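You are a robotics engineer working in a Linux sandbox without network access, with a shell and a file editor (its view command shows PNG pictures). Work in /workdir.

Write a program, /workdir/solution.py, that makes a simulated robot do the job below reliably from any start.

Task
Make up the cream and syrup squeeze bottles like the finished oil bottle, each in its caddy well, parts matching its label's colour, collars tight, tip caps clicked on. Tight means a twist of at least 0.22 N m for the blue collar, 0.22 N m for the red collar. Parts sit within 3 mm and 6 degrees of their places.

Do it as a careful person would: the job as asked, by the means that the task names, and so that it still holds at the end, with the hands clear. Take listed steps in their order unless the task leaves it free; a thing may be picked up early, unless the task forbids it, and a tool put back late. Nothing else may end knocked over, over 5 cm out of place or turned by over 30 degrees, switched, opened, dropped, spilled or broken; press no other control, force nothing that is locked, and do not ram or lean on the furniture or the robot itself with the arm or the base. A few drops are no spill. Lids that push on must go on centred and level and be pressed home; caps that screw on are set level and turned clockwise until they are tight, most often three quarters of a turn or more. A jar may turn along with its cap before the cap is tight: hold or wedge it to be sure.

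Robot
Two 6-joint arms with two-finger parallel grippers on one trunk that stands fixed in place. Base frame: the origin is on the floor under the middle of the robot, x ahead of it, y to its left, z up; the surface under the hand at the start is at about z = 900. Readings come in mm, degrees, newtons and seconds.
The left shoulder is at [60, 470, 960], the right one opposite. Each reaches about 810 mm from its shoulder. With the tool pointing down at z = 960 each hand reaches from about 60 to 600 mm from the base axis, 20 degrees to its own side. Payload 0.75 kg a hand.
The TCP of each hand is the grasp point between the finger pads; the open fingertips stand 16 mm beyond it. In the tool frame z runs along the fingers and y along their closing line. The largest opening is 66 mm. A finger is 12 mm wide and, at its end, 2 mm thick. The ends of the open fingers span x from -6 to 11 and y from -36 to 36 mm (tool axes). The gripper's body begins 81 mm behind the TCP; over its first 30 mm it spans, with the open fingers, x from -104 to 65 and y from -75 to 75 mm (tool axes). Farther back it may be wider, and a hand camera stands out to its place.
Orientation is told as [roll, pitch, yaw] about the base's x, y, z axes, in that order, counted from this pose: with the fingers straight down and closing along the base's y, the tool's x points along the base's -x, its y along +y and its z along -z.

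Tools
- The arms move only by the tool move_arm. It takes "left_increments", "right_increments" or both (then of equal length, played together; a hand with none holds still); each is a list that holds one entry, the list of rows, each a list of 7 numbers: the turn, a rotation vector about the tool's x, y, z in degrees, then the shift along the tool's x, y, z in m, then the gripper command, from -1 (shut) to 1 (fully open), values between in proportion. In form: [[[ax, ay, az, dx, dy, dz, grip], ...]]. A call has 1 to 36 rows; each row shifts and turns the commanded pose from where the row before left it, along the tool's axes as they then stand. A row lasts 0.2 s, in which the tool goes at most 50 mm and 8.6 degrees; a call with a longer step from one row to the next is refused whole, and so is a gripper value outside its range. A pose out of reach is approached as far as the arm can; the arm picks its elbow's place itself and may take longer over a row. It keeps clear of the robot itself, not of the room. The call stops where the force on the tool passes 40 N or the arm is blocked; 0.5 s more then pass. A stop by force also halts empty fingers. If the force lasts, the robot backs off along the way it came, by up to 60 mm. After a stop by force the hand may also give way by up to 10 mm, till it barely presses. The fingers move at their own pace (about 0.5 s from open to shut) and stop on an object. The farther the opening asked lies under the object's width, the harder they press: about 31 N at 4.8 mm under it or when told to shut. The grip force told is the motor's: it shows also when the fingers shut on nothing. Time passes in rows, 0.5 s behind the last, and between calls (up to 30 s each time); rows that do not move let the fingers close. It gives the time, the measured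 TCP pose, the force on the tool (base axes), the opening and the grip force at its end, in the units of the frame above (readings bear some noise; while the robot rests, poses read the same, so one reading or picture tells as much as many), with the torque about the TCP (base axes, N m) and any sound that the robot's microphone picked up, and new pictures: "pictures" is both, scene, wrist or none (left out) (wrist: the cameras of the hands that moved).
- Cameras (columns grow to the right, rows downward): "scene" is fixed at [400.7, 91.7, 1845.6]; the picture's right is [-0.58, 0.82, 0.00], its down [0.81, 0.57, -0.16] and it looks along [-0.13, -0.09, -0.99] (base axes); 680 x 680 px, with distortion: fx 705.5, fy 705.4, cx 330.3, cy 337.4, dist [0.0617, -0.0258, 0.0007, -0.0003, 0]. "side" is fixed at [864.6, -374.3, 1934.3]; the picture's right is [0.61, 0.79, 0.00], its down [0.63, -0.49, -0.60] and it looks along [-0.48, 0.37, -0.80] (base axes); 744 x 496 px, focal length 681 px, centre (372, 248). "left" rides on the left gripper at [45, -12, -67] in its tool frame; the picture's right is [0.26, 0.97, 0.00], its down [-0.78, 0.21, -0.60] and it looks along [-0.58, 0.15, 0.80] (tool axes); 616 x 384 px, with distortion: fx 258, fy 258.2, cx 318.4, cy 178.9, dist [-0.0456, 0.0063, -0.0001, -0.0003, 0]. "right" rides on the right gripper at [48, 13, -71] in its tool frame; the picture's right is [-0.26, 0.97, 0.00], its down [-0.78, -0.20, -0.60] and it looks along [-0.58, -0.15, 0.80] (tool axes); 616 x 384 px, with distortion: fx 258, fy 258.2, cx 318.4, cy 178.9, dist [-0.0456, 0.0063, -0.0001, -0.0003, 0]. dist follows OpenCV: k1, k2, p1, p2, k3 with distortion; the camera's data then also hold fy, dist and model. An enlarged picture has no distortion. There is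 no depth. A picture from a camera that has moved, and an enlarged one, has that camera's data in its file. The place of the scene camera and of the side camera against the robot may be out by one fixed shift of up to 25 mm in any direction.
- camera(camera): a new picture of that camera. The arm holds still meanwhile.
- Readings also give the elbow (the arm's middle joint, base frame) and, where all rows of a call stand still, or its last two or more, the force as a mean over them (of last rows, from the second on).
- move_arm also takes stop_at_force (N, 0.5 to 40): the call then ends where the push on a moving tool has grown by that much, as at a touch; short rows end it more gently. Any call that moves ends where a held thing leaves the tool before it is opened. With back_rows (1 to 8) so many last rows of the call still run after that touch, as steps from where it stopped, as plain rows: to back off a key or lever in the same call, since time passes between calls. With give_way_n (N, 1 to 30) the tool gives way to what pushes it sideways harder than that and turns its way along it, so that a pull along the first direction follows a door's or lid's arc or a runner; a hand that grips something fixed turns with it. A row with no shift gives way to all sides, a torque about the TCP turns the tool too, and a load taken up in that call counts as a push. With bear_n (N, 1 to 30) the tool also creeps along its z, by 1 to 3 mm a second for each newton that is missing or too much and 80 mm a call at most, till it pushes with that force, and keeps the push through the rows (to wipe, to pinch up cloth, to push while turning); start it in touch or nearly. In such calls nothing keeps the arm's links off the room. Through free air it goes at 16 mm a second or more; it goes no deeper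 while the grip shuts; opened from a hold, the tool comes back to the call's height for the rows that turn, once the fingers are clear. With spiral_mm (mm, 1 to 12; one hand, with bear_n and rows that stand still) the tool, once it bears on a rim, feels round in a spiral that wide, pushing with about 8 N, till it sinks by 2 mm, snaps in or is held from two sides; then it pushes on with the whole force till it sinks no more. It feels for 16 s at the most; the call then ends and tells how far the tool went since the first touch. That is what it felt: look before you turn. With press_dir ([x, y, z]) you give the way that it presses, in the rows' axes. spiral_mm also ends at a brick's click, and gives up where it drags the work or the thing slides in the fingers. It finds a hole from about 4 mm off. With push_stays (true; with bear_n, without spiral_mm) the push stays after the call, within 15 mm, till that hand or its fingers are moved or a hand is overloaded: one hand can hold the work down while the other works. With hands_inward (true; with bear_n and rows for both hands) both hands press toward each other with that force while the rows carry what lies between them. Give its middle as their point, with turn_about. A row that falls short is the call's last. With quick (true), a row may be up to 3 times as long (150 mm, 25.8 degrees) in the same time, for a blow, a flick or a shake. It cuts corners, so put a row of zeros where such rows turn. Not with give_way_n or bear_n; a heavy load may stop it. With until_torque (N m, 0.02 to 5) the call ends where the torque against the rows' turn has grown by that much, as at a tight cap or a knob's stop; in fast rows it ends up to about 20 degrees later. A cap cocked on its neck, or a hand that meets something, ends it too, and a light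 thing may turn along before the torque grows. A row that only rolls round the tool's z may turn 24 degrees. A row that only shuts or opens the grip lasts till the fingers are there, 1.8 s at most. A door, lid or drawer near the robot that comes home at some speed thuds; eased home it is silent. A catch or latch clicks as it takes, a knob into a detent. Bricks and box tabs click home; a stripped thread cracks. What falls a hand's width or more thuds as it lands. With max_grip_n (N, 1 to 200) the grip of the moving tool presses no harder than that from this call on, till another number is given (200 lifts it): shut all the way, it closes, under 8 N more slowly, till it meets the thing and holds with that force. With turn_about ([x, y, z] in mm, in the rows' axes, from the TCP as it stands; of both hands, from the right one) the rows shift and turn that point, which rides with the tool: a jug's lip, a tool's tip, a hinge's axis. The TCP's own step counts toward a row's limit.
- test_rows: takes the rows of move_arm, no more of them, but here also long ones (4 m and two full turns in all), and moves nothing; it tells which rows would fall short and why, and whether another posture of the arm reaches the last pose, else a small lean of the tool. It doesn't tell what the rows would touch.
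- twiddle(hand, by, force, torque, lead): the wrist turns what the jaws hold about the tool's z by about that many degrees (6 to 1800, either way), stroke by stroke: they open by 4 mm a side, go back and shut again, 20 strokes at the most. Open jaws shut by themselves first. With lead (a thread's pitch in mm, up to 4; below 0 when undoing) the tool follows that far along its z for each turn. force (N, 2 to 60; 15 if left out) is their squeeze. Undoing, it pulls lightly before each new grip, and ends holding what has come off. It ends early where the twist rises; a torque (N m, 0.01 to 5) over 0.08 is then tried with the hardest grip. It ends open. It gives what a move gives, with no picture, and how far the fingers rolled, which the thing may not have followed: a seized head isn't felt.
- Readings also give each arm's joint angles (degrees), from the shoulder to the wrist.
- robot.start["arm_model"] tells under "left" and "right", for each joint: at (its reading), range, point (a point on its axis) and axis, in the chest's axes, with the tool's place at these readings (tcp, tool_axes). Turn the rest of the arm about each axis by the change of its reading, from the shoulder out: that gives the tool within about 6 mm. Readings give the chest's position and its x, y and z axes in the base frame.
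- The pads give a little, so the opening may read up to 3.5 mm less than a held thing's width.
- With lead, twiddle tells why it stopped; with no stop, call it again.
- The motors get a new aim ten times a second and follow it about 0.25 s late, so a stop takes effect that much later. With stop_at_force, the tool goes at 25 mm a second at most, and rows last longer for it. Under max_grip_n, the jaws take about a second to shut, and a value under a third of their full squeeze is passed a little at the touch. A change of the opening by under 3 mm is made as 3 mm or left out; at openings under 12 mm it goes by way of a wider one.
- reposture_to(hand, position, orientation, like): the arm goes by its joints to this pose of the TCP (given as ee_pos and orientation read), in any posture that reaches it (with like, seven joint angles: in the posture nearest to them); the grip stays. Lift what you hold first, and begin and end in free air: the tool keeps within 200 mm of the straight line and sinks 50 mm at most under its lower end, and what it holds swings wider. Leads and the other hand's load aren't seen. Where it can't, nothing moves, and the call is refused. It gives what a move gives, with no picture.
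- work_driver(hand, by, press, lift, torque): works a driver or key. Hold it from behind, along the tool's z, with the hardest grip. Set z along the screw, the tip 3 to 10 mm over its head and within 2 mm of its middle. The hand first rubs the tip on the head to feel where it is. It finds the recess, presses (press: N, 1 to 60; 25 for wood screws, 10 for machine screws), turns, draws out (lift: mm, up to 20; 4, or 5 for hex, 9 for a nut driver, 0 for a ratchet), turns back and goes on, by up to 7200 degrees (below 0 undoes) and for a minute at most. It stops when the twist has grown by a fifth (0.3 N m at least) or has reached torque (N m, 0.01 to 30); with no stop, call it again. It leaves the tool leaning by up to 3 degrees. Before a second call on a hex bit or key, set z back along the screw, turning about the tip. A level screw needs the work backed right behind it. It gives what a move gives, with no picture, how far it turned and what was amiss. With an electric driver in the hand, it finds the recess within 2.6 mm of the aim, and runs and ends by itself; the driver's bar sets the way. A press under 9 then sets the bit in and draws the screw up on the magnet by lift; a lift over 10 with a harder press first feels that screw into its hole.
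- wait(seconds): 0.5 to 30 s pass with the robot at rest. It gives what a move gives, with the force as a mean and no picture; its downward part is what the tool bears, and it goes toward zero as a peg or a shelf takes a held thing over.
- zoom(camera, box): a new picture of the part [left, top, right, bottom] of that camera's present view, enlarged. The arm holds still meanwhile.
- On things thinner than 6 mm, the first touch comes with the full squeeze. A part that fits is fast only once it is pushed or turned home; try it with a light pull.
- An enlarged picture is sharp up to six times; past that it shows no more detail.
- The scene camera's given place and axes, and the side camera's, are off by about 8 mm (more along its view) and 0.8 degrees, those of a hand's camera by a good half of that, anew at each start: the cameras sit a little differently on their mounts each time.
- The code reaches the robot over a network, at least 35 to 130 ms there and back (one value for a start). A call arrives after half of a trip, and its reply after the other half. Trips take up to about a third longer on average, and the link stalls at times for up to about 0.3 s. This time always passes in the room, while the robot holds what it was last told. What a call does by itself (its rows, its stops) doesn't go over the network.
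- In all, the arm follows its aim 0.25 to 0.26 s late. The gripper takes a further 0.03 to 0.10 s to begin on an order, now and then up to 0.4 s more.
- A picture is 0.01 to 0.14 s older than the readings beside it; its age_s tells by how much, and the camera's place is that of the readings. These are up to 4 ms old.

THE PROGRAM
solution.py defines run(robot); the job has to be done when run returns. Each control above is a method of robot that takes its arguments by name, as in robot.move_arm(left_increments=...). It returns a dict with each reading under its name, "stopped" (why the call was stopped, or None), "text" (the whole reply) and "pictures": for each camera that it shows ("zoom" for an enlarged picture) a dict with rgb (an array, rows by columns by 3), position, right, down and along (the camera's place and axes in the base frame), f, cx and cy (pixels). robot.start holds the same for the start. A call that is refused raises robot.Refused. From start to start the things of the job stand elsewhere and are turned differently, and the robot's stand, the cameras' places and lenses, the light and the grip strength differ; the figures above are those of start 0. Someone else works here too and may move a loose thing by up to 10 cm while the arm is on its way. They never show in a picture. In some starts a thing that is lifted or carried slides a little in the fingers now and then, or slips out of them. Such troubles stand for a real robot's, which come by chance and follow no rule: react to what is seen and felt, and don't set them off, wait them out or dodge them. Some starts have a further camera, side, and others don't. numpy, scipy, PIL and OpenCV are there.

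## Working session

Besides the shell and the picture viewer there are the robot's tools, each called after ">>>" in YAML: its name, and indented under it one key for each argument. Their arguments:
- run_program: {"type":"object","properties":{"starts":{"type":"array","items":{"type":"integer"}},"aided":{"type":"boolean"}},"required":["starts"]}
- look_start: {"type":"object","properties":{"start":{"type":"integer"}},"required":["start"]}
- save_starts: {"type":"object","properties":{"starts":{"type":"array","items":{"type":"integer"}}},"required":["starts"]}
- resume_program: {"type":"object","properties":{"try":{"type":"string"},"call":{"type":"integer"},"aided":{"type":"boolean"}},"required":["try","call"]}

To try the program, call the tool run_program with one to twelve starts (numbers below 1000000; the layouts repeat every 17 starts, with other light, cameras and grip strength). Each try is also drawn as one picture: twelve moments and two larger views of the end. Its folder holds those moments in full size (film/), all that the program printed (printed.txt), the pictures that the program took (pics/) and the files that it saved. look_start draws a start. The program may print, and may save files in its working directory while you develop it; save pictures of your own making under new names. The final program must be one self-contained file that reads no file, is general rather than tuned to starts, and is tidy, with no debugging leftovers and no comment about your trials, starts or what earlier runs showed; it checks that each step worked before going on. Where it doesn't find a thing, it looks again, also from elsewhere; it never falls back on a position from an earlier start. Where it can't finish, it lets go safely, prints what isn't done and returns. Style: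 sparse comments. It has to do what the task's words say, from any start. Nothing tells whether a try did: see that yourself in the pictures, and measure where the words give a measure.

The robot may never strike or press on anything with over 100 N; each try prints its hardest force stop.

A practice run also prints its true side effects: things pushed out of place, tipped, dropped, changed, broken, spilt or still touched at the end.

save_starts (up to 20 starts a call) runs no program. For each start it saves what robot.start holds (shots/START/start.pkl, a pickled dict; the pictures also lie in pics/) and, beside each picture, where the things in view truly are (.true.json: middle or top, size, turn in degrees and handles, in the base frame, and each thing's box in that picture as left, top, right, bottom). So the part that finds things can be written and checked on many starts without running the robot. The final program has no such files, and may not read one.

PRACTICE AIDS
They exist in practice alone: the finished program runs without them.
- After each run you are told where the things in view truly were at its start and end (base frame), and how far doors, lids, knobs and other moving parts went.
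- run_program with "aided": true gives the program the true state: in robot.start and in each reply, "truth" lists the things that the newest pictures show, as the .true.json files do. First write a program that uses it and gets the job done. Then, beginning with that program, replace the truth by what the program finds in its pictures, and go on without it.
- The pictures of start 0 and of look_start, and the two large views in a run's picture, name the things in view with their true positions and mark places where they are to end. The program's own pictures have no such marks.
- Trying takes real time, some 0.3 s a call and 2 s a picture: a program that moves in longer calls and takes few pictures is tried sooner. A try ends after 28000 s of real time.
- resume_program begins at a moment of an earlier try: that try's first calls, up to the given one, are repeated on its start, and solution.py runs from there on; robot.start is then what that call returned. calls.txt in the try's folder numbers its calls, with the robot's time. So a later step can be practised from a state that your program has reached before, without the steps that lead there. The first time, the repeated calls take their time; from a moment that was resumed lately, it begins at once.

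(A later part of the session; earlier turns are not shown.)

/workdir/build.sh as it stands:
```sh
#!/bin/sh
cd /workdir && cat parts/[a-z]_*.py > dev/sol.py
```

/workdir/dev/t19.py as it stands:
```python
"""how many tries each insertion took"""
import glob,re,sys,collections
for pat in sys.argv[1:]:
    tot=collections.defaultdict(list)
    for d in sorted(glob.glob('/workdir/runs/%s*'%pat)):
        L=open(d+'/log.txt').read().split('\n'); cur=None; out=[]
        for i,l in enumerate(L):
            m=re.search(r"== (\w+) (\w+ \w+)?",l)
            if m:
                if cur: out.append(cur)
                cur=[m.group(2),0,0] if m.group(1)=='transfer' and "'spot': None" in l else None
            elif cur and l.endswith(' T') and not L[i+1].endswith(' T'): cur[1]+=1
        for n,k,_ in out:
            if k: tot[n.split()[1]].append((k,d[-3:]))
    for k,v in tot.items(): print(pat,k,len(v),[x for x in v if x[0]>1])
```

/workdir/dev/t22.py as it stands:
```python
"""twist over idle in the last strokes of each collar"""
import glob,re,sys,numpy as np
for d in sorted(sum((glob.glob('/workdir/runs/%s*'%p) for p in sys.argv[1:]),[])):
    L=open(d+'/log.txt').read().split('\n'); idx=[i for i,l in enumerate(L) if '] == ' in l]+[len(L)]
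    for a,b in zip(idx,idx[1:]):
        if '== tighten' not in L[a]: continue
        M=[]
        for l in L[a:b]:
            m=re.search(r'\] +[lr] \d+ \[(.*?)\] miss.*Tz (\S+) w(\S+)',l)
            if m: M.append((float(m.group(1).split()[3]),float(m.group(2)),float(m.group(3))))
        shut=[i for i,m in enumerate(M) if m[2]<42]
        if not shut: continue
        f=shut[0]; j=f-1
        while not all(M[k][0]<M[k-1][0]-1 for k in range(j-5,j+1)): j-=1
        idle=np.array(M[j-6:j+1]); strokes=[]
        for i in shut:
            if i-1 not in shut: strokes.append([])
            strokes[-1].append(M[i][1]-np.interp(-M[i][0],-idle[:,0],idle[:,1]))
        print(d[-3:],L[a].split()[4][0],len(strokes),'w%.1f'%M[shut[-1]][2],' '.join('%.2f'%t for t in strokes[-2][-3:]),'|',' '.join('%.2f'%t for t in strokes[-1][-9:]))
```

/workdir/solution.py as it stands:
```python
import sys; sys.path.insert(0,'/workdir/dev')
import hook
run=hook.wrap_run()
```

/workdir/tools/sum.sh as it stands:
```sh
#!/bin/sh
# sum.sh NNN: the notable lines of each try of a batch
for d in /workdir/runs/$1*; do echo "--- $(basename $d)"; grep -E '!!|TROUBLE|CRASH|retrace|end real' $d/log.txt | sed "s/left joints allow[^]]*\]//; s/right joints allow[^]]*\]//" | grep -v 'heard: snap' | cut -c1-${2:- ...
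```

```bash
cd /workdir; tools/sum.sh 028 170 | grep -v "end real\|^snaps 2"; cd dev; python3 t22.py 028 | cut -c1-200; python3 t19.py 028; cd ..; grep -B14 -A12 "TROUBLE the fingers" runs/028_start360/log.txt | cut -c1-200; grep -B14 "TROUBLE the blue cap did" runs/028_start358/log.txt | cut -c1-200
```

```text
--- 028_start348
--- 028_start349
[22 45s]   pic17 retrace left blue cap False 0.00
[25 55s]   pic19 retrace left blue cap True 0.98
[481 795s]   pic114 retrace right red cap False 0.37
[495 815s]   pic119 retrace right red cap False 0.39
--- 028_start350
--- 028_start351
[504 819s]   pic119 retrace right blue cap True 0.61
--- 028_start352
--- 028_start353
[57 142s]   pic31 retrace left red bottle True 0.89
--- 028_start358
[257 435s]   pic70 retrace right red cap False 0.10
[258 435s] TROUBLE the way to the red cap has changed
[534 852s] TROUBLE the blue cap did not click
--- 028_start360
[142 277s] TROUBLE the fingers did not close on the red collar
--- 028_start361
--- 028_start362
--- 028_start363
[365 627s]   pic95 retrace left red collar False 0.08
[366 627s] TROUBLE the way to the red collar has changed
--- 028_start380
348 b 8 w37.1 0.06 0.03 0.04 | 0.02 0.02 -0.03 0.05 0.12 0.18 0.39 0.55 -0.13
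348 r 8 w36.8 0.06 0.07 0.08 | -0.03 0.05 -0.01 0.04 0.16 0.30 0.47 -0.20
349 b 8 w36.9 0.03 0.04 0.03 | 0.05 0.09 0.08 0.11 0.26 0.14 0.27 0.44 -0.11
349 r 8 w37.7 0.05 0.02 0.05 | 0.07 0.11 0.31 0.38 0.32 0.34 0.33 0.33 -0.12
350 b 8 w36.8 0.04 0.04 0.03 | 0.14 0.09 0.07 0.03 0.06 0.20 0.37 0.52 -0.14
350 r 8 w36.8 0.04 0.08 0.03 | 0.06 0.06 0.05 0.10 0.14 0.23 0.35 0.43 -0.09
351 r 10 w38.0 0.06 0.05 0.07 | 0.00 0.12 0.18 0.34 0.54 -0.31
351 b 8 w38.0 0.02 0.06 0.01 | 0.02 0.05 0.04 0.11 0.08 0.18 0.34 0.50 -0.17
352 b 10 w37.7 0.01 0.05 0.02 | 0.04 0.03 0.12 0.25 0.45 -0.21
352 r 8 w38.0 0.06 0.07 -0.02 | 0.04 0.04 0.05 0.03 0.11 0.15 0.30 0.56 -0.26
353 r 8 w37.8 0.01 0.01 0.02 | 0.05 0.08 0.03 0.05 0.06 0.19 0.31 0.42 -0.13
353 b 8 w37.8 0.01 0.01 0.09 | 0.07 0.02 0.02 0.02 0.08 0.11 0.31 0.43 -0.14
358 r 10 w36.8 0.05 0.05 0.05 | 0.12 0.26 0.46 -0.38
358 b 8 w37.2 0.03 0.10 0.01 | 0.01 0.02 0.01 -0.03 0.06 0.12 0.33 0.65 -0.33
360 r 8 w36.7 0.06 0.06 0.03 | 0.10 0.16 0.34 0.33 0.29 0.22 0.13 0.50 -0.26
360 b 10 w37.8 0.03 -0.04 0.01 | 0.07 0.13 0.26 0.40 0.52 -0.42
361 b 8 w37.8 0.03 0.06 0.01 | 0.03 0.06 0.03 0.03 0.08 0.10 0.09 0.41 -0.29
361 r 8 w37.8 0.05 0.02 0.06 | 0.07 0.04 0.02 0.04 0.05 0.11 0.31 0.47 -0.22
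362 b 10 w37.7 0.02 0.04 -0.03 | 0.03 0.10 0.23 0.44 -0.42
362 r 8 w37.1 -0.00 -0.01 -0.01 | 0.08 0.06 0.08 0.20 0.33 0.25 0.26 0.45 -0.19
363 b 8 w37.9 0.11 0.10 0.11 | 0.01 0.02 -0.00 0.03 0.11 0.28 0.40 0.50 -0.23
363 r 8 w37.8 0.04 0.01 0.03 | 0.02 0.07 0.06 0.01 0.11 0.20 0.38 0.41 -0.14
380 b 8 w37.6 0.12 0.11 0.12 | 0.11 0.08 0.11 0.08 0.15 0.26 0.36 0.46 -0.20
380 r 8 w36.9 0.00 0.03 0.00 | 0.07 0.03 0.05 0.04 0.08 0.22 0.36 0.56 -0.20
028 bottle 24 []
028 nozzle 24 [(2, '362')]
028 collar 24 []
028 cap 24 [(2, '350')]
[130 256s]     r 4 [ 492.   -93.  1093.3   28.5   35.2] miss [-0.1   0.55  1.41] turn 0.4 F [13.5 10.8  4.4] Tz 0.04 w37.4 +-+++- 
[131 256s]   pic51 right ccad:1.00/0.4 goil:0.90/0.4 rnoz:0.69/0.6 bbot:0.91/0.5 rbot:0.84/0.2 S2 
[131 256s]     red nozzle in red bottle local [  0.07  -0.09 114.8 ] lean 0.5 | at [ 519.31  -78.26 1022.85] lean 0.3 | true [517.0, -77.0] z1023.0 yaw -97 tilt 0
[131 256s] == transfer red collar {'cost': 1.0, 'side': 'right', 'grip': 11.5, 'tilt': 42.0, 'take': 40.9, 'put': 40.5, 'spot': None} (checkpoint 131) real 503s cpu 67s pics 54
[133 266s]     r 31 [ 332.1 -424.1 1009.5   40.9   42. ] miss [-0.03 -0.7   1.28] turn 0.9 F [ 7.6 -0.3  1. ] Tz -0.09 w60.5 --+++- 
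[134 266s]   pic52 right ccad:1.00/0.4 bcol:0.90/0.5 rcol:1.00/0.6 bnoz:0.74/0.4 rnoz:0.88/0.6 rbot:0.87/0.4 bcap:0.91/0.3 rcap:1.00/0.3 S3 
[135 270s]     r 8 [ 370.1 -391.3  953.7   40.9   42. ] miss [-0.33 -0.31  0.63] turn 0.5 F [-0.5 -1.7  4.4] Tz 0.19 w60.5 ++++-- 
[136 270s]   pic53 right ccad:0.73/0.7 rcol:0.95/0.6 rbot:0.78/0.7 S2 
[136 270s]     red collar in None local [ 397.36 -367.61  900.  ] lean 0.0 | at [ 397.36 -367.61  900.  ] lean 0.0 | true [395.0, -366.0] z900.0 yaw -121 tilt 0
[137 272s]     r 3 [ 382.8 -380.2  935.2   40.9   42. ] miss [-0.41 -0.71  1.04] turn 0.2 F [-3.9 -1.1  2.3] Tz 0.17 w60.5 ++-+-- 
[138 273s]     r 2 [ 388.8 -375.   926.3   40.9   42. ] miss [0.87 0.77 1.29] turn 0.4 F [-4.1 -1.6  2.7] Tz 0.20 w60.5 ++-+-- 
[139 274s]     r 1 [ 392.9 -371.5  920.3   40.9   42. ] miss [2.71 0.5  1.65] turn 0.4 F [-7.6 -1.8  1.6] Tz 0.19 w60.5 ++-+-- 
[140 275s]     r 1 [ 392.9 -371.5  920.3   40.9   42. ] miss [ 1.32 -1.47  0.28] turn 0.2 F [-7.7 -1.3  0.8] Tz 0.21 w60.5 ++-+-- 
[141 276s]     r 1 [ 392.9 -371.5  920.3   40.9   42. ] miss [-0.07 -0.38 -0.01] turn 0.1 F [-7.8  0.8  0.1] Tz -0.13 w60.5 -+-++- 
[142 277s] TROUBLE the fingers did not close on the red collar
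[144 284s]     r 21 [ 230. -450. 1160.   -0.   10.] miss [ 0.54  1.87 -0.95] turn 0.6 F [-4.8  0.1 -8.1] Tz 0.00 w15.8 -+--++ 
[145 284s]   pic54 scene ccad:0.96/0.3 goil:0.82/0.1 bcol:0.97/0.0 bnoz:0.97/0.0 rnoz:0.96/0.4 bbot:0.84/0.4 rbot:0.83/0.4 bcap:1.00/0.0 rcap:1.00/0.1 S7 
[146 284s]   pic55 confirm scene red collar [ 332.95 -368.4   900.  ] True 0.99
[146 284s] == transfer red collar {'cost': 1.5, 'side': 'right', 'grip': 11.5, 'tilt': 42.0, 'take': -15.6, 'put': 40.5, 'spot': None} (checkpoint 146) real 534s cpu 72s pics 58
[148 290s]     r 12 [ 250.3 -345.  1009.5  -15.6   42. ] miss [-1.15  0.1   0.13] turn 0.5 F [ 0.  -0.3  5.2] Tz -0.14 w59.8 +++--+ 
[149 290s]   pic56 right rcol:0.95/0.5 S0 
[150 293s]     r 5 [ 298.9 -358.5  953.7  -15.6   42. ] miss [-1.78 -3.29 -0.88] turn 0.5 F [-0.1  1.3  4.6] Tz -0.19 w59.8 -++--+ 
[151 293s]   pic57 right rcol:1.00/0.9 S2 
[151 293s]     red collar in None local [ 333.36 -367.65  900.  ] lean 0.0 | at [ 333.36 -367.65  900.  ] lean 0.0 | true [332.0, -366.0] z900.0 yaw -119 tilt 0
[152 295s]     r 3 [ 314.8 -362.5  935.2  -15.6   42. ] miss [-0.48 -1.08 -0.58] turn 0.3 F [-0.5  2.   4.7] Tz -0.15 w59.8 -++--+ 
[153 296s]     r 2 [ 322.5 -364.6  926.3  -15.6   42. ] miss [ 0.13  0.3  -1.35] turn 0.3 F [0.4 1.  3.3] Tz -0.17 w59.8 -++--+ 
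[154 297s]     r 1 [ 327.7 -366.1  920.3  -15.6   42. ] miss [ 0.17 -0.54 -0.17] turn 0.2 F [-0.1  1.9  4.7] Tz -0.18 w59.8 -++--+ 
[522 839s]     blue cap in blue nozzle local [-0.47 -1.12 38.86] lean 0.5 | at [ 491.37  112.22 1062.09] lean 1.3 | true [484.0, 112.0] z1061.0 yaw 174 tilt 0
[523 841s]     l 3 [ 480.5  121.8 1122.7  -39.6   35. ] miss [ 1.19 -0.03  1.76] turn 0.4 F [-8.1  6.3 -3.6] Tz 0.03 w0.0 ++++-- 
[524 842s]     l 2 [ 485.8  117.4 1112.8  -39.6   35. ] miss [-0.93 -0.44 -1.42] turn 0.2 F [-5.3  4.7 -0.5] Tz 0.01 w0.0 -+++-- 
[525 843s]     l 1 [ 489.3  114.4 1106.3  -39.6   35. ] miss [-1.44  0.21 -1.18] turn 0.3 F [-4.5  4.4 -2.7] Tz -0.03 w0.0 +++--+ 
[526 844s]     l 1 [ 489.3  114.4 1106.3  -39.6   35. ] miss [-0.38  0.08 -0.33] turn 0.1 F [-4.1  4.  -0.9] Tz -0.01 w0.0 +++-++ 
[527 845s]     l 1 [ 489.3  114.4 1102.3  -39.6   35. ] miss [-0.55  0.27 -1.81] turn 0.1 F [ 2.9 -1.6  4.3] Tz 0.00 w0.0 +++--+ 
[528 846s]     l 1 [ 489.3  114.4 1099.3  -39.6   35. ] miss [-0.37  0.84 -0.57] turn 0.5 F [1.1 0.3 3.1] Tz -0.03 w0.0 +++--+ 
[529 847s]     l 1 [ 489.3  114.4 1096.3  -39.6   35. ] miss [ 0.06  0.3  -1.35] turn 0.7 F [-6.6  6.2 -1.2] Tz 0.01 w0.0 -+++-- T
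[530 848s]     bear 1.0 miss [-3.76  2.73 -1.15] F [ 6.1 -5.8 19.7] False
[531 849s]     l 3 [ 489.3  114.4 1107.3  -39.6   35. ] miss [ 0.39 -0.73  2.59] turn 0.9 F [-10.1   8.4  -7.5] Tz -0.01 w0.0 -+-+++ 
[532 850s]     l 2 [ 484.9  118.1 1117.5  -39.6   35. ] miss [0.3  0.26 1.17] turn 0.3 F [ 3.8 -3.  -2.8] Tz -0.06 w0.0 +---+- 
[533 852s]     l 4 [ 469.5  130.9 1149.2  -39.6   35. ] miss [-0.53  0.31  1.57] turn 0.3 F [ 0.3 -0.7 -5.7] Tz 0.04 w0.0 ---++- 
[534 852s]   pic128 left bcol:0.83/0.7 rcol:0.97/0.6 bnoz:1.00/0.8 rnoz:1.00/0.6 rbot:0.81/0.6 bcap:0.90/0.3 rcap:0.99/0.6 S4 
[534 852s]     blue cap in blue nozzle local [-0.81 -1.64 38.92] lean 1.1 | at [ 491.33  112.09 1062.16] lean 2.1 | true [484.0, 112.0] z1061.0 yaw 173 tilt 0
[534 852s] TROUBLE the blue cap did not click
```

```bash
cd /workdir && ./build.sh && cp dev/sol.py solution.py && wc solution.py && awk 'length>120' solution.py | wc -l && grep -nE "^import|^from|open\(|pickle|json|truth|os\.|sys\.|imwrite|\.save\(" solution.py; python -m pyflakes solution.py 2>&1 | head; diff -r parts bak/v8 | head
```

```text
 1827 10544 89785 solution.py
0
6:import itertools
7:import re
8:from types import SimpleNamespace
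10:import cv2
11:import numpy as np
12:from scipy.signal import fftconvolve
13:from scipy.spatial.transform import Rotation
python3.13: No module named pyflakes
```

```bash
cd /workdir && sed -n 1,620p solution.py
```

```text
"""Makes up the cream and syrup squeeze bottles in their caddy wells.

Units are mm, degrees and newtons; poses are 4 x 4 matrices. One Kalman filter holds the errors of
the arms and cameras and the places of the things, and is corrected by their outlines in pictures.
"""
import itertools
import re
from types import SimpleNamespace

import cv2
import numpy as np
from scipy.signal import fftconvolve
from scipy.spatial.transform import Rotation

inv, norm = np.linalg.inv, np.linalg.norm
RANDOM = np.random.default_rng(0)

TABLE = 900.0
SIGN = {'left': -1, 'right': 1}
PLAIN, RED, BLUE, GREEN, DARK = range(5)


def kind_of(name):
    return name.split()[-1]


def colour_of(name):
    return {'red': RED, 'blue': BLUE, 'green': GREEN}.get(name.split()[0], PLAIN)


# ---------------------------------------------------------------- geometry

def shift(x=0.0, y=0.0, z=0.0):
    pose = np.eye(4)
    pose[:3, 3] = x, y, z
    return pose


def turn(axis, angle):
    i, j = {'x': (1, 2), 'y': (2, 0), 'z': (0, 1)}[axis]
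    pose = np.eye(4)
    pose[i, i] = pose[j, j] = np.cos(np.radians(angle))
    pose[j, i] = np.sin(np.radians(angle))
    pose[i, j] = -pose[j, i]
    return pose


def swung(yaw, pitch):
    """Rotation matrices for a turn about z followed by one about the new y, in radians."""
    cy, sy, cp, sp = np.cos(yaw), np.sin(yaw), np.cos(pitch), np.sin(pitch)
    return np.stack([cy * cp, -sy, cy * sp, sy * cp, cy, sy * sp, -sp, 0 * sp, cp], -1).reshape(np.shape(yaw) + (3, 3))


def carry(pose, points):
    return points @ pose[:3, :3].T + pose[:3, 3]


def wrap(angle, period=360.0):
    return (angle + period / 2) % period - period / 2


def bearing(vector):
    return np.degrees(np.arctan2(vector[1], vector[0]))


def lean(pose):
    return np.degrees(np.arccos(np.clip(pose[2, 2], -1, 1)))


def lies(pose):
    return lean(pose) > 45


def pitch(pose, headings):
    """How far a thing's axis leans toward these headings."""
    toward = norm(pose[:2, 2]) * np.cos(np.radians(headings - bearing(pose[:3, 2])))
    return np.degrees(np.arctan2(toward, pose[2, 2]))


def turn_between(a, b):
    return Rotation.from_matrix(a[:3, :3].T @ b[:3, :3]).as_rotvec(degrees=True)


def on_table(x, y, yaw=0.0):
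    return shift(x, y, TABLE) @ turn('z', yaw)


def ring(z, half_x, half_y=None, corner=None, x=0.0, y=0.0):
    """A rounded rectangle at height z; a circle if only half_x is given."""
    half_y, corner = half_y or half_x, corner or half_x
    angles = np.radians(np.add.outer(np.arange(4) * 90, np.linspace(0, 90, 11)).ravel())
    quadrants = np.repeat([[1, 1], [-1, 1], [-1, -1], [1, -1]], 11, axis=0)
    flat = quadrants * [half_x - corner, half_y - corner] + corner * np.c_[np.cos(angles), np.sin(angles)]
    return np.c_[flat + [x, y], np.full(len(flat), z)]


class Shape:
    """A stack of rings. Painted sections bear the thing's colour; marks are rims of holes in its top."""

    def __init__(self, levels, painted=None, creases=(), marks=()):
        self.rings = np.array([ring(*level) for level in levels])
        self.marks = [ring(*mark) for mark in marks]
        self.creases = list(creases)
        low, high = self.rings[:-1], self.rings[1:]
        normals = np.cross(np.roll(high, -1, 1) - low, high - np.roll(low, -1, 1))
        for j in range(1, normals.shape[1] + 1):
            j %= normals.shape[1]
            flat = norm(normals[:, j], axis=1) < 1e-6
            normals[flat, j] = normals[flat, j - 1]
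        self.normals = normals / norm(normals, axis=2, keepdims=True)
        self.offsets = (self.normals * low).sum(2)
        self.solid = solid = np.flatnonzero(high[:, 0, 2] > low[:, 0, 2])
        ends = np.tile([[0, 0, -1.0], [0, 0, 1.0]], (len(solid), 1, 1))
        self.planes = np.concatenate([self.normals[solid], ends], axis=1)
        self.limits = np.c_[self.offsets[solid], -low[solid, 0, 2], high[solid, 0, 2]]
        self.painted = np.array([painted is None or k in painted for k in solid])
        points = self.rings.reshape(-1, 3)
        self.middle = (points.min(0) + points.max(0)) / 2
        self.radius = norm(points - self.middle, axis=1).max()
        self.height = points[:, 2].max()

    def edges(self, eye):
        """End points of the silhouette, crease and mark segments as seen from eye."""
        count = self.rings.shape[1]
        faces = np.vstack([np.full(count, eye[2] < self.rings[0, 0, 2]), self.normals @ eye > self.offsets,
                           np.full(count, eye[2] > self.height)])
        level = faces[1:] != faces[:-1]
        for k in self.creases:
            level[k] |= faces[k] | faces[k + 1]
        upright = faces[1:-1] != np.roll(faces[1:-1], 1, 1)
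        marks = self.marks if eye[2] > self.height else []
        starts = [self.rings[level], self.rings[:-1][upright]] + marks
        ends = [np.roll(self.rings, -1, 1)[level], self.rings[1:][upright]] + [np.roll(m, -1, 0) for m in marks]
        return np.concatenate(starts), np.concatenate(ends)

    def cast(self, eye, rays, grow):
        """Distance along each unit ray to the shape (inf for a miss) and the paint hit: 1, 0 or, in glare, -1."""
        depth, paint = np.full(len(rays), np.inf), np.zeros(len(rays), int)
        near = norm(np.cross(self.middle - eye, rays), axis=1) < self.radius + grow
        if near.any():
            slope = np.einsum('nj,kfj->nkf', rays[near], self.planes, optimize=True) + 1e-12
            reach = (self.limits + grow - self.planes @ eye) / slope
            enter = np.where(slope < 0, reach, -np.inf).max(2)
            leave = np.where(slope > 0, reach, np.inf).min(2)
            hits = np.where((enter < leave) & (leave > 0), enter, np.inf)
            first = np.arange(len(hits)), hits.argmin(1)
            grazed_top = (enter == reach[..., -1])[first] & (rays[near, 2] > -0.6)
            depth[near], paint[near] = hits[first], self.painted[first[1]] * np.where(grazed_top, -1, 1)
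        return depth, paint


def finger_shape(side, levels):
    return Shape([(z, (x1 - x0) / 2, (y1 - y0) / 2, 0.05, (x0 + x1) / 2, side * (y0 + y1) / 2)
                  for z, x0, x1, y0, y1 in levels])


WELL_X, CADDY_TOP, LABEL_MIDDLE = 48.0, 35.5, 69.5
BODY = [(0, 20.9, 20.9, 8.0), (2.9, 23.57, 23.57, 9.5), (51.6, 23.57, 23.57, 9.5), (87.4, 23.57, 23.57, 9.5),
        (97.3, 23.3, 23.3, 9.5), (101.9, 21.8, 21.8, 12.9), (108.8, 15.2), (108.8, 14.3)]
SHAPES = {
    'caddy': Shape([(1.8, 91.9, 41.9, 6), (CADDY_TOP, 91.9, 41.9, 6)], painted=(), creases=[1],
                   marks=[(CADDY_TOP, 24.37, 24.37, 0.3, x) for x in (-WELL_X, WELL_X)]),
    'bottle': Shape(BODY + [(123.9, 14.3)], painted=[2], creases=[2, 3], marks=[(123.9, 12.0)]),
    'nozzle': Shape([(0, 9.9), (8.6, 9.9), (8.6, 14.08), (10.8, 14.08), (10.8, 8), (25.1, 8), (36.7, 3.34),
                     (46.4, 3.33), (49.7, 2.2)], creases=[3]),
    'collar': Shape([(0, 19.24), (15, 19.24), (15.8, 17.8)], marks=[(15.8, 9.08)]),
    'cap': Shape([(0, 7.4), (15.5, 7.4), (17.8, 6)]),
    'oil': Shape(BODY + [(113.2, 14.3), (113.2, 19.24), (128.2, 19.24), (129, 17.8), (129, 8), (140, 8),
                         (151.8, 3.4), (151.8, 7.4), (167.3, 7.4), (169.6, 6)],
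                 painted=[2, *range(8, 17)], creases=[2, 3]),
}
FINGER_TIP = [(-20, -14.48, 15.52, 3.49, 17.83), (16.1, -1.64, 8.22, -0.09, 1.99)]
FINGER_ROOT = [(-81, -30, 28, 8.5, 44), (-50, -26, 23.5, 6.2, 44), (-19, -14.5, 16, 3.2, 19)]
FALLEN = {'bottle': shift(-62, 0, 23.57) @ turn('y', 90), 'nozzle': shift(-22, 0, 16.6) @ turn('y', 107),
          'cap': shift(-9, 0, 7.4) @ turn('y', 90)}


def fallen_poses(kind, step):
    """The ways, step degrees apart, in which a thing that has fallen over may lie on the counter."""
    return [turn('z', yaw) @ FALLEN[kind] for yaw in range(0, 360, step)]


# ---------------------------------------------------------------- kinematics and state estimate

UPPER_ARM, ELBOW_OFFSET, FOREARM, HAND = 300.0, 59.55, 300.0, 200.0


def shoulder(side):
    return np.array([60.0, -470.0 * SIGN[side], 960.0])


def links(side, q):
    s = SIGN[side]
    return [turn('z', s * q[0]), turn('y', q[1]), shift(ELBOW_OFFSET, 0, UPPER_ARM) @ turn('y', q[2]),
            shift(z=FOREARM) @ turn('z', s * q[3]), turn('y', q[4]), turn('z', s * q[5])]


def forward(side, q):
    return np.linalg.multi_dot([shift(*shoulder(side)), *links(side, q), shift(z=HAND)])


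def inverse(side, poses):
    """Joint angles for one pose or an array of them, with the arm stretched toward those out of reach."""
    wrist = poses[..., :3, 3] - HAND * poses[..., :3, 2] - shoulder(side)
    span, upper = norm(wrist, axis=-1), np.hypot(UPPER_ARM, ELBOW_OFFSET)
    swing = np.arctan2(wrist[..., 1], wrist[..., 0])
    slope = np.arccos(wrist[..., 2] / span)
    a = np.arccos(np.clip((upper ** 2 + span ** 2 - FOREARM ** 2) / (2 * upper * span), -1, 1))
    b = np.arccos(np.clip((FOREARM ** 2 + span ** 2 - upper ** 2) / (2 * FOREARM * span), -1, 1))
    bend, s = np.arctan2(ELBOW_OFFSET, UPPER_ARM), SIGN[side]
    rest = np.swapaxes(swung(swing, slope + b), -1, -2) @ poses[..., :3, :3]
    return np.degrees(np.stack([
        s * swing, slope - a - bend, a + b + bend, s * np.arctan2(rest[..., 1, 2], rest[..., 0, 2]),
        np.arccos(np.clip(rest[..., 2, 2], -1, 1)), s * np.arctan2(rest[..., 2, 1], -rest[..., 2, 0])], -1))


def variance(spread):
    return np.diag(np.r_[np.radians(spread[:3]), spread[3:]] ** 2)


class Model:
    """A tree of frames, each with a nominal pose in its parent and a small estimated error."""

    WOBBLE = (0.12, 0.12, 0.12, 0.4, 0.4, 0.4)

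    def __init__(self):
        self.parent, self.nominal, self.slot, self.things, self.joints = {}, {}, {}, {}, {}
        self.x, self.P = np.zeros(0), np.zeros((0, 0))

    def put(self, name, parent, nominal, spread):
        """Places a frame anew; spread is the standard error of its three turns and three shifts."""
        if name not in self.slot:
            self.slot[name] = slice(len(self.x), len(self.x) + 6)
            self.x, self.P = np.pad(self.x, (0, 6)), np.pad(self.P, (0, 6))
        self.parent[name], self.nominal[name] = parent, nominal
        self.forget(name, spread)

    def forget(self, name, spread):
        i = self.slot[name]
        self.x[i] = self.P[i] = self.P[:, i] = 0
        self.loosen(name, spread)

    def loosen(self, name, spread):
        """Adds to a frame's errors: along its own axes if it has a parent, else along the base's."""
        i, axes = self.slot[name], np.kron(np.eye(2), np.eye(3) if self.parent[name] else self.nominal[name][:3, :3])
        self.P[i, i] += axes.T @ variance(spread) @ axes

    def snapshot(self):
        return {key: value.copy() for key, value in vars(self).items()}

    def restore(self, snapshot):
        vars(self).update({key: value.copy() for key, value in snapshot.items()})

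    def add_thing(self, name, parent, nominal, spread):
        self.things[name] = SHAPES[kind_of(name)], colour_of(name)
        self.put(name, parent, nominal, spread)

    def add_arm(self, side, mount):
        self.put(side + ' base', None, shift(*shoulder(side)), (0.5, 0.5, 0.1, 7, 4, 3))
        parent = side + ' base'
        for k, (axis, error) in enumerate(zip((2, 1, 1, 2, 1, 2), (0.7, 0.6, 0.6, 3.2, 2.5, 2.8))):
            spread = np.array([0.05, 0.05, 0.05, 0.5, 0.5, 0.5])
            spread[axis] = error
            self.put(f'{side} {k}', parent, np.eye(4), spread)
            parent = f'{side} {k}'
        self.put(side + ' tool', parent, shift(z=HAND), self.WOBBLE)
        self.put(side, side + ' tool', mount, (0.5, 0.5, 0.5, 3.5, 3.5, 9))
        for sign in (-1, 1):
            for part, levels in (('finger', FINGER_TIP), ('knuckle', FINGER_ROOT)):
                name = f'{side} {part} {sign}'
                self.put(name, side + ' tool', np.eye(4), (0, 0, 0, 0.05, 0.15, 0.05))
                self.things[name] = finger_shape(sign, levels), DARK

    def set_arm(self, side, q, opening):
        """Poses an arm as read. What the joint errors leave unexplained fades as the arm moves on."""
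        keep = np.exp(-norm(q - self.joints.get(side, q)) / 40)
        i = self.slot[side + ' tool']
        self.x[i] *= keep
        self.P[i] *= keep
        self.P[:, i] *= keep
        self.P[i, i] += (1 - keep ** 2) * variance(self.WOBBLE)
        self.joints[side] = q
        for k, link in enumerate(links(side, q)):
            self.nominal[f'{side} {k}'] = link
        for sign, part in itertools.product((-1, 1), ('finger', 'knuckle')):
            self.nominal[f'{side} {part} {sign}'] = shift(y=sign * opening / 2)

    def error(self, name):
        x = self.x[self.slot[name]]
        pose = shift(*x[3:])
        pose[:3, :3] = cv2.Rodrigues(x[:3])[0]
        return pose

    def local(self, name):
        return self.nominal[name] @ self.error(name)

    def pose(self, name):
        return np.eye(4) if name is None else self.pose(self.parent[name]) @ self.local(name)

    def jacobian(self, name):
        """How the frame's twist about the origin depends on the state."""
        jacobian, pose = np.zeros((6, len(self.x))), self.pose(name)
        while name is not None:
            axes, before = pose[:3, :3], pose @ inv(self.error(name))
            jacobian[:, self.slot[name]] = np.block(
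                [[axes, np.zeros((3, 3))], [np.cross(pose[:3, 3], axes.T).T, before[:3, :3]]])
            pose, name = before @ inv(self.nominal[name]), self.parent[name]
        return jacobian

    def tool_at(self, side, q):
        pose = self.pose(side + ' base')
        for k, link in enumerate(links(side, q)):
            pose = pose @ link @ self.error(f'{side} {k}')
        return pose @ self.local(side + ' tool')

    def joints_for(self, side, pose):
        """The joint readings at which the tool truly has this pose."""
        q = ideal = inverse(side, pose)
        for _ in range(4):
            q = q + ideal - inverse(side, self.tool_at(side, q))
        return q


# ---------------------------------------------------------------- vision

GRID_STEP = 3.0
GRID = np.stack(np.meshgrid(np.arange(200, 700, GRID_STEP), np.arange(-630, 630, GRID_STEP)), -1)


def ramp(value, low, high):
    return np.clip((value - low) / (high - low), 0, 1)


def picture_pose(picture):
    pose = shift(*picture['position'])
    pose[:3, :3] = Rotation.from_matrix(np.c_[picture['right'], picture['down'], picture['along']]).as_matrix()
    return pose


class View:
    """An undistorted picture with its colour maps, balanced on the counter (white), which fills a wide view.

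    For a hand camera, arm holds the joint angles and the opening.
    """

    def __init__(self, camera, picture, arm=None, white=None):
        self.camera, self.picture, self.arm, self.f = camera, picture, arm, picture['f']
        self.centre = np.array([picture['cx'], picture['cy']]) - 0.5
        self.image = picture['rgb'].astype(np.float32)
        self.size = np.array(self.image.shape[1::-1])
        if 'dist' in picture:
            ideal = np.array([[self.f, 0, self.centre[0]], [0, self.f, self.centre[1]], [0, 0, 1]])
            real = ideal.copy()
            real[1, 1] = picture.get('fy', self.f)
            grid = cv2.initUndistortRectifyMap(real, np.array(picture['dist'], float), None, ideal,
                                               tuple(map(int, self.size)), cv2.CV_32FC1)
            self.image = cv2.remap(self.image, *grid, cv2.INTER_LINEAR, borderMode=cv2.BORDER_REPLICATE)
        log = np.log(cv2.GaussianBlur(self.image, (0, 0), 0.6) + 12)
        grey, bright, hue = log.mean(2), log.max(2), log[..., ::2] - log[..., 1:2]
        usable = bright < max(np.log(257), np.percentile(bright, 20))
        self.white = np.median(hue[usable & (grey >= np.median(grey[usable]))], 0) if white is None else white
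        warm, cold = np.moveaxis(hue - self.white, 2, 0)
        self.maps = np.stack([
            grey,
            ramp(warm, 0.2, 0.45) * ramp(cold / np.maximum(warm, 0.1), -0.55, -0.3),
            ramp(cold - warm, 0.22, 0.55) * ramp(cold, 0.1, 0.25),
            ramp(-warm, 0.1, 0.27) * ramp(-cold, 0.03, 0.25),
            ramp(np.percentile(bright, 85) - bright, 0.3, 1.0)]).astype(np.float32)

    def project(self, points):
        return points[..., :2] / points[..., 2:] * self.f + self.centre

    def rays(self, pixels):
        rays = np.c_[(pixels - self.centre) / self.f, np.ones(len(pixels))]
        return rays / norm(rays, axis=1, keepdims=True)

    def shows(self, pixels, margin=5):
        return ((pixels > margin) & (pixels < self.size - 1 - margin)).all(-1)

    def blurred(self, sigma):
        return np.stack([cv2.GaussianBlur(layer, (0, 0), sigma) for layer in self.maps])

    def values(self, maps, pixels, channel):
        u, v = np.moveaxis(np.clip(np.rint(pixels), 0, self.size - 1).astype(int), -1, 0)
        return maps[channel, v, u]

    def contrast(self, maps, pixels, across, channel):
        """How well edges show at pixels: their colour on the inner side only, or any step for plain ones."""
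        step = self.values(maps, pixels - across, channel) - self.values(maps, pixels + across, channel)
        return np.where(channel == PLAIN, np.minimum(abs(step) * 2, 0.5), step) * self.shows(pixels, 0)


def trace(bodies, rays, grow=0.0):
    """Depth and colour of the first body on each ray; bodies are (shape, colour, camera pose in the shape)."""
    depth, colours = np.full(len(rays), np.inf), np.zeros(len(rays), int)
    for shape, colour, camera in bodies:
        hit, paint = shape.cast(camera[:3, 3], rays @ camera[:3, :3].T, grow)
        nearer = hit < depth
        depth[nearer], colours[nearer] = hit[nearer], colour * paint[nearer]
    return depth, colours


def outline(view, body, others, count=110):
    """Points along a body's visible edges, with normals that point away from its colour."""
    shape, colour, camera = body
    starts, ends = (carry(inv(camera), points) for points in shape.edges(camera[:3, 3]))
    ahead = np.minimum(starts[:, 2], ends[:, 2]) > 15
    starts, ends = starts[ahead], ends[ahead]
    steps = view.project(ends) - view.project(starts)
    lengths = np.r_[0, np.cumsum(np.minimum(norm(steps, axis=1), 600))]
    gap = np.clip(lengths[-1] / count, 2, 14)
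    marks = np.arange(gap / 2, lengths[-1], gap)
    k = np.searchsorted(lengths, marks) - 1
    points = starts[k] + (ends - starts)[k] * ((marks - lengths[k]) / np.diff(lengths)[k])[:, None]
    pixels, normals = view.project(points), steps[k] @ [[0, 1], [-1, 0]] / norm(steps[k], axis=1, keepdims=True)
    rays, distance = view.rays(pixels), norm(points, axis=1)
    seen = view.shows(pixels)
    if seen.any():
        seen[seen] = trace([body], rays[seen], -0.15)[0] > distance[seen] - 0.3
        seen[seen] = trace(others, rays[seen], 0.25)[0] > distance[seen] - 1.5
    if seen.sum() < 6:
        return None
    points, pixels, normals = points[seen], pixels[seen], normals[seen]
    offset = normals * np.maximum(0.6, 0.4 * view.f / points[:, 2:])
    inner, outer = trace([body] + others, view.rays(np.r_[pixels - offset, pixels + offset]))[1].reshape(2, -1)
    normals[(outer == colour) & (inner != colour)] *= -1
    channel = np.where(((inner == colour) != (outer == colour)) & (np.minimum(inner, outer) >= 0), colour, PLAIN)
    return SimpleNamespace(points=points, pixels=pixels, normals=normals, channel=channel,
                           share=seen.mean(), scale=view.f / points[:, 2].mean())


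def pixel_motion(view, camera, points):
    """How the pixels of points (camera frame) move with a twist of their body about the base's origin."""
    by_point = view.f / points[:, 2, None, None] * np.concatenate(
        [np.tile(np.eye(2), (len(points), 1, 1)), -points[:, :2, None] / points[:, 2, None, None]], axis=2)
    by_shift = by_point @ camera[:3, :3].T
    return np.concatenate([np.cross(carry(camera, points)[:, None], by_shift), by_shift], axis=2)


def pin(model, view, name, spread):
    """Ties a thing, to within spread, to the place in the view where the model now has it."""
    camera = model.pose(view.camera)
    point = carry(inv(camera) @ model.pose(name), model.things[name][0].middle)
    rows = pixel_motion(view, camera, point[None])[0] @ (model.jacobian(name) - model.jacobian(view.camera))
    cross = model.P @ rows.T
    model.P = model.P - cross @ inv(rows @ cross + np.eye(2) * (spread * view.f / point[2]) ** 2) @ cross.T


def find_edges(view, line, window):
    """Offset along each normal to the likeliest edge within the window, and whether there is one."""
    steps = np.arange(-window - 1.5, window + 1.51, 0.5)
    grid = line.pixels[:, None] + line.normals[:, None] * steps[:, None]
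    along = line.normals @ [[0, 1], [-1, 0]]
    profile = sum(cv2.remap(view.image, (grid + k * along[:, None]).astype(np.float32), None, cv2.INTER_LINEAR,
                            borderMode=cv2.BORDER_REPLICATE) for k in (-1.2, 0, 1.2)) / 3
    slope = norm(profile[:, 4:] - profile[:, :-4], axis=2)
    before, here, after, steps = slope[:, :-2], slope[:, 1:-1], slope[:, 2:], steps[3:-3]
    match = view.contrast(view.maps, grid[:, 3:-3], 2.5 * line.normals[:, None], line.channel[:, None])
    weight = np.where(line.channel[:, None] == PLAIN, (abs(steps) <= 4) * np.exp(-(steps / min(window, 4)) ** 2),
                      (0.2 + np.maximum(match, 0)) * np.exp(-(steps / window) ** 2))
    score = ((here >= after) & (here > before)) * np.minimum(here, 70) * weight
    best = np.arange(len(score)), score.argmax(1)
    bend = np.minimum((before - 2 * here + after)[best], -1e-6)
    return steps[best[1]] + np.clip(0.25 * (before - after)[best] / bend, -0.5, 0.5), score[best] > 6


class Fit:
    """Fits the outlines of some things to one view, from coarse to fine, and corrects the model by them."""

    def __init__(self, model, view, names):
        self.model, self.view, self.names = model, view, list(names)
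        if view.arm:
            model.set_arm(view.camera, *view.arm)
        self.prior, self.covariance, self.lines = model.x.copy(), model.P, {}

    def draw(self):
        model, view = self.model, self.view
        camera, motion = model.pose(view.camera), model.jacobian(view.camera)
        bodies = visible_bodies(model, view)
        self.lines = {}
        for name in self.names:
            line = name in bodies and outline(view, bodies[name], [b for n, b in bodies.items() if n != name])
            if line:
                line.motion = pixel_motion(view, camera, line.points) @ (model.jacobian(name) - motion)
                self.lines[name] = line
        return bool(self.lines)

    def stacked(self, field):
        return np.concatenate([getattr(line, field) for line in self.lines.values()])

    def solve(self, offsets, weights, tolerance):
        """One robust Gauss-Newton step that moves the outline points by offsets along their normals."""
        model = self.model
        rows = np.einsum('ni,nij->nj', self.stacked('normals'), self.stacked('motion'))
        wanted = offsets + rows @ (model.x - self.prior)
        misses = offsets
        for _ in range(4):
            weighted = rows.T * (weights / (1 + (misses / tolerance) ** 2) ** 2)
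            self.covariance = np.linalg.solve(np.eye(len(model.x)) + model.P @ (weighted @ rows), model.P)
            change = self.covariance @ (weighted @ wanted)
            misses = wanted - rows @ change
        model.x, pulls = self.prior + change, change @ weighted * misses
        for line in self.lines.values():
            line.pull, pulls = pulls[:len(line.points)].sum(), pulls[len(line.points):]

    def modes(self):
        """The chief ways in which the outlines may be displaced, one standard error each, and how far they are."""
        motion = self.stacked('motion').reshape(-1, len(self.prior))
        values, vectors = np.linalg.eigh(self.model.P)
        errors = np.sqrt(np.maximum(values, 1e-12))
        left, sizes, right = np.linalg.svd(motion @ vectors * errors, full_matrices=False)
        return (left * sizes)[:, :7].T.reshape(7, -1, 2), right[:7] @ ((self.model.x - self.prior) @ vectors / errors)

    def search(self, limit):
        """Random search for the displacement under which the outlines show best; gives the range searched."""
        modes, gone = self.modes()
        sizes = np.sqrt((modes ** 2).sum(2).mean(1)) + 1e-9
        limit = min(limit, sizes[0])
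        if limit < 1.2:
            return limit
        widths = np.minimum(limit / sizes, 1)
        pick = RANDOM.permutation(modes.shape[1])[:220]
        pixels, normals, channel = (self.stacked(field)[pick] for field in ('pixels', 'normals', 'channel'))
        mean, covariance = np.zeros(len(modes)), 1.5 * np.diag(widths ** 2)
        for count, fineness in ((1500, 3), (400, 4), (400, 6), (400, 8)):
            blur = np.clip(norm(widths * sizes) / fineness, 0.8, 12)
            tries = RANDOM.multivariate_normal(mean, covariance, count)
            moved = pixels + np.tensordot(tries, modes[:, pick], 1)
            score = self.view.contrast(self.view.blurred(blur), moved, (0.7 + blur) * normals, channel).mean(1)
            best = tries[np.argsort(0.003 * ((gone + tries) ** 2).sum(1) - score)[:20]]
            mean, covariance = best.mean(0), 1.3 * np.cov(best.T) + 0.003 * np.diag(widths ** 2)
        offsets = (np.tensordot(best[:5].mean(0), modes, 1) * self.stacked('normals')).sum(1)
        self.solve(offsets, np.full(len(offsets), 100 / len(offsets) / blur ** 2), np.inf)
        return limit

    def refine(self, window):
        offsets, weights = [], []
        for line in self.lines.values():
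            offset, found = find_edges(self.view, line, window)
            close = found & (abs(offset) < max(0.9, 0.35 * line.scale))
            tinted = line.channel != PLAIN
            tint = self.view.contrast(self.view.maps, line.pixels, np.clip(line.scale, 1.5, 4) * line.normals,
                                      line.channel)
            line.quality = np.r_[close, (close & (tint > 0.12))[tinted]].mean()
            offsets.append(offset)
            weights.append(found * min(1, 25 / len(found)) / (0.35 ** 2 + (0.1 * line.scale) ** 2))
        self.solve(np.concatenate(offsets), np.concatenate(weights), max(1.0, window / 2))

    def run(self):
        """Returns, for each thing in view, the share of its outline that was found.

        Where the model is pulled unduly far from its prior, the things that pull it count for less.
        """
        limit, windows = np.inf, [4, 2.5, 2]
        while limit > 3 and self.draw():
            limit = self.search(limit) / 3
            windows = [9, 6, 4, 4, 2.5, 2] if limit > 1.5 else windows
        for window in windows:
            if self.draw():
                self.refine(window)
        pulls = np.array([line.pull for line in self.lines.values()])
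        penalty = max(pulls.sum() - 22, 0) / 35 / pulls.max(initial=1)
        return {name: line.quality - penalty * max(line.pull, 0) for name, line in self.lines.items()}

    def filled(self):
        """The things whose outlines enclose their colour, which is all that shows before a like background."""
        names = set()
        for name, line in self.lines.items():
            inner = self.view.values(self.view.maps, line.pixels - np.clip(2.5 * line.scale, 2.5, 8) * line.normals,
                                     line.channel)[line.channel != PLAIN]
            if len(inner) > 3 and (inner > 0.2).mean() > 0.8:
                names.add(name)
        return names

    def accept(self):
        self.model.P = (self.covariance + self.covariance.T) / 2

    def reject(self):
        self.model.x = self.prior


def visible_bodies(model, view):
    camera, bodies = model.pose(view.camera), {}
    for name, (shape, colour) in model.things.items():
        if colour != DARK or name.startswith(view.camera):
            pose = inv(model.pose(name)) @ camera
            middle = carry(inv(pose), shape.middle)
            if (abs(middle[:2]) < (middle[2] + 2 * shape.radius) * (abs(view.centre - view.size / 2) + view.size / 2)
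                    / view.f + shape.radius).all():
                bodies[name] = shape, colour, pose
    return bodies


def coloured_silhouette(shape, corners, eye, size):
    """Draws a shape from its rings' pixels: 1 where it is coloured, 2 where a bottle's filling may be."""
    mask = np.zeros(size[::-1], np.uint8)
    first = shape.painted.argmax()
    for k in np.argsort(-norm(shape.rings[shape.solid].mean(1) - eye, axis=1)):
        hull = cv2.convexHull(np.rint(16 * corners[shape.solid[k]:shape.solid[k] + 2]).astype(np.int32).reshape(-1, 2))
        cv2.fillConvexPoly(mask, hull, 2 if k < first else int(shape.painted[k]), shift=4)
    return mask


def match_silhouette(view, layer, camera, shape, pose):
    """Slides a thing's silhouette over the colour map near this pose; gives the best score and pose."""
    points = carry(inv(camera) @ pose, shape.rings)
    if points[..., 2].min() < 15:
        return 0, pose
    pixels = view.project(points)
    low, span = pixels.min((0, 1)), np.ptp(pixels, axis=(0, 1))
    zoom, rim, reach = 40 / span.max(), 4, 16
    size = np.ceil(span * zoom).astype(int) + 2 * rim + 1
    mask = coloured_silhouette(shape, (pixels - low) * zoom + rim, carry(inv(pose), camera[:3, 3]), size)
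    inside = mask == 1
    around = (cv2.dilate(np.uint8(inside), np.ones((2 * rim + 1,) * 2)) > 0) & (mask == 0)
    if inside.sum() < 30:
        return 0, pose
    window = cv2.warpAffine(layer, np.c_[zoom * np.eye(2), rim + reach - zoom * low], tuple(size + 2 * reach))
    scores = cv2.matchTemplate(window, np.float32(inside / inside.sum() - around / around.sum()), cv2.TM_CCORR)
    _, score, _, corner = cv2.minMaxLoc(scores)
```

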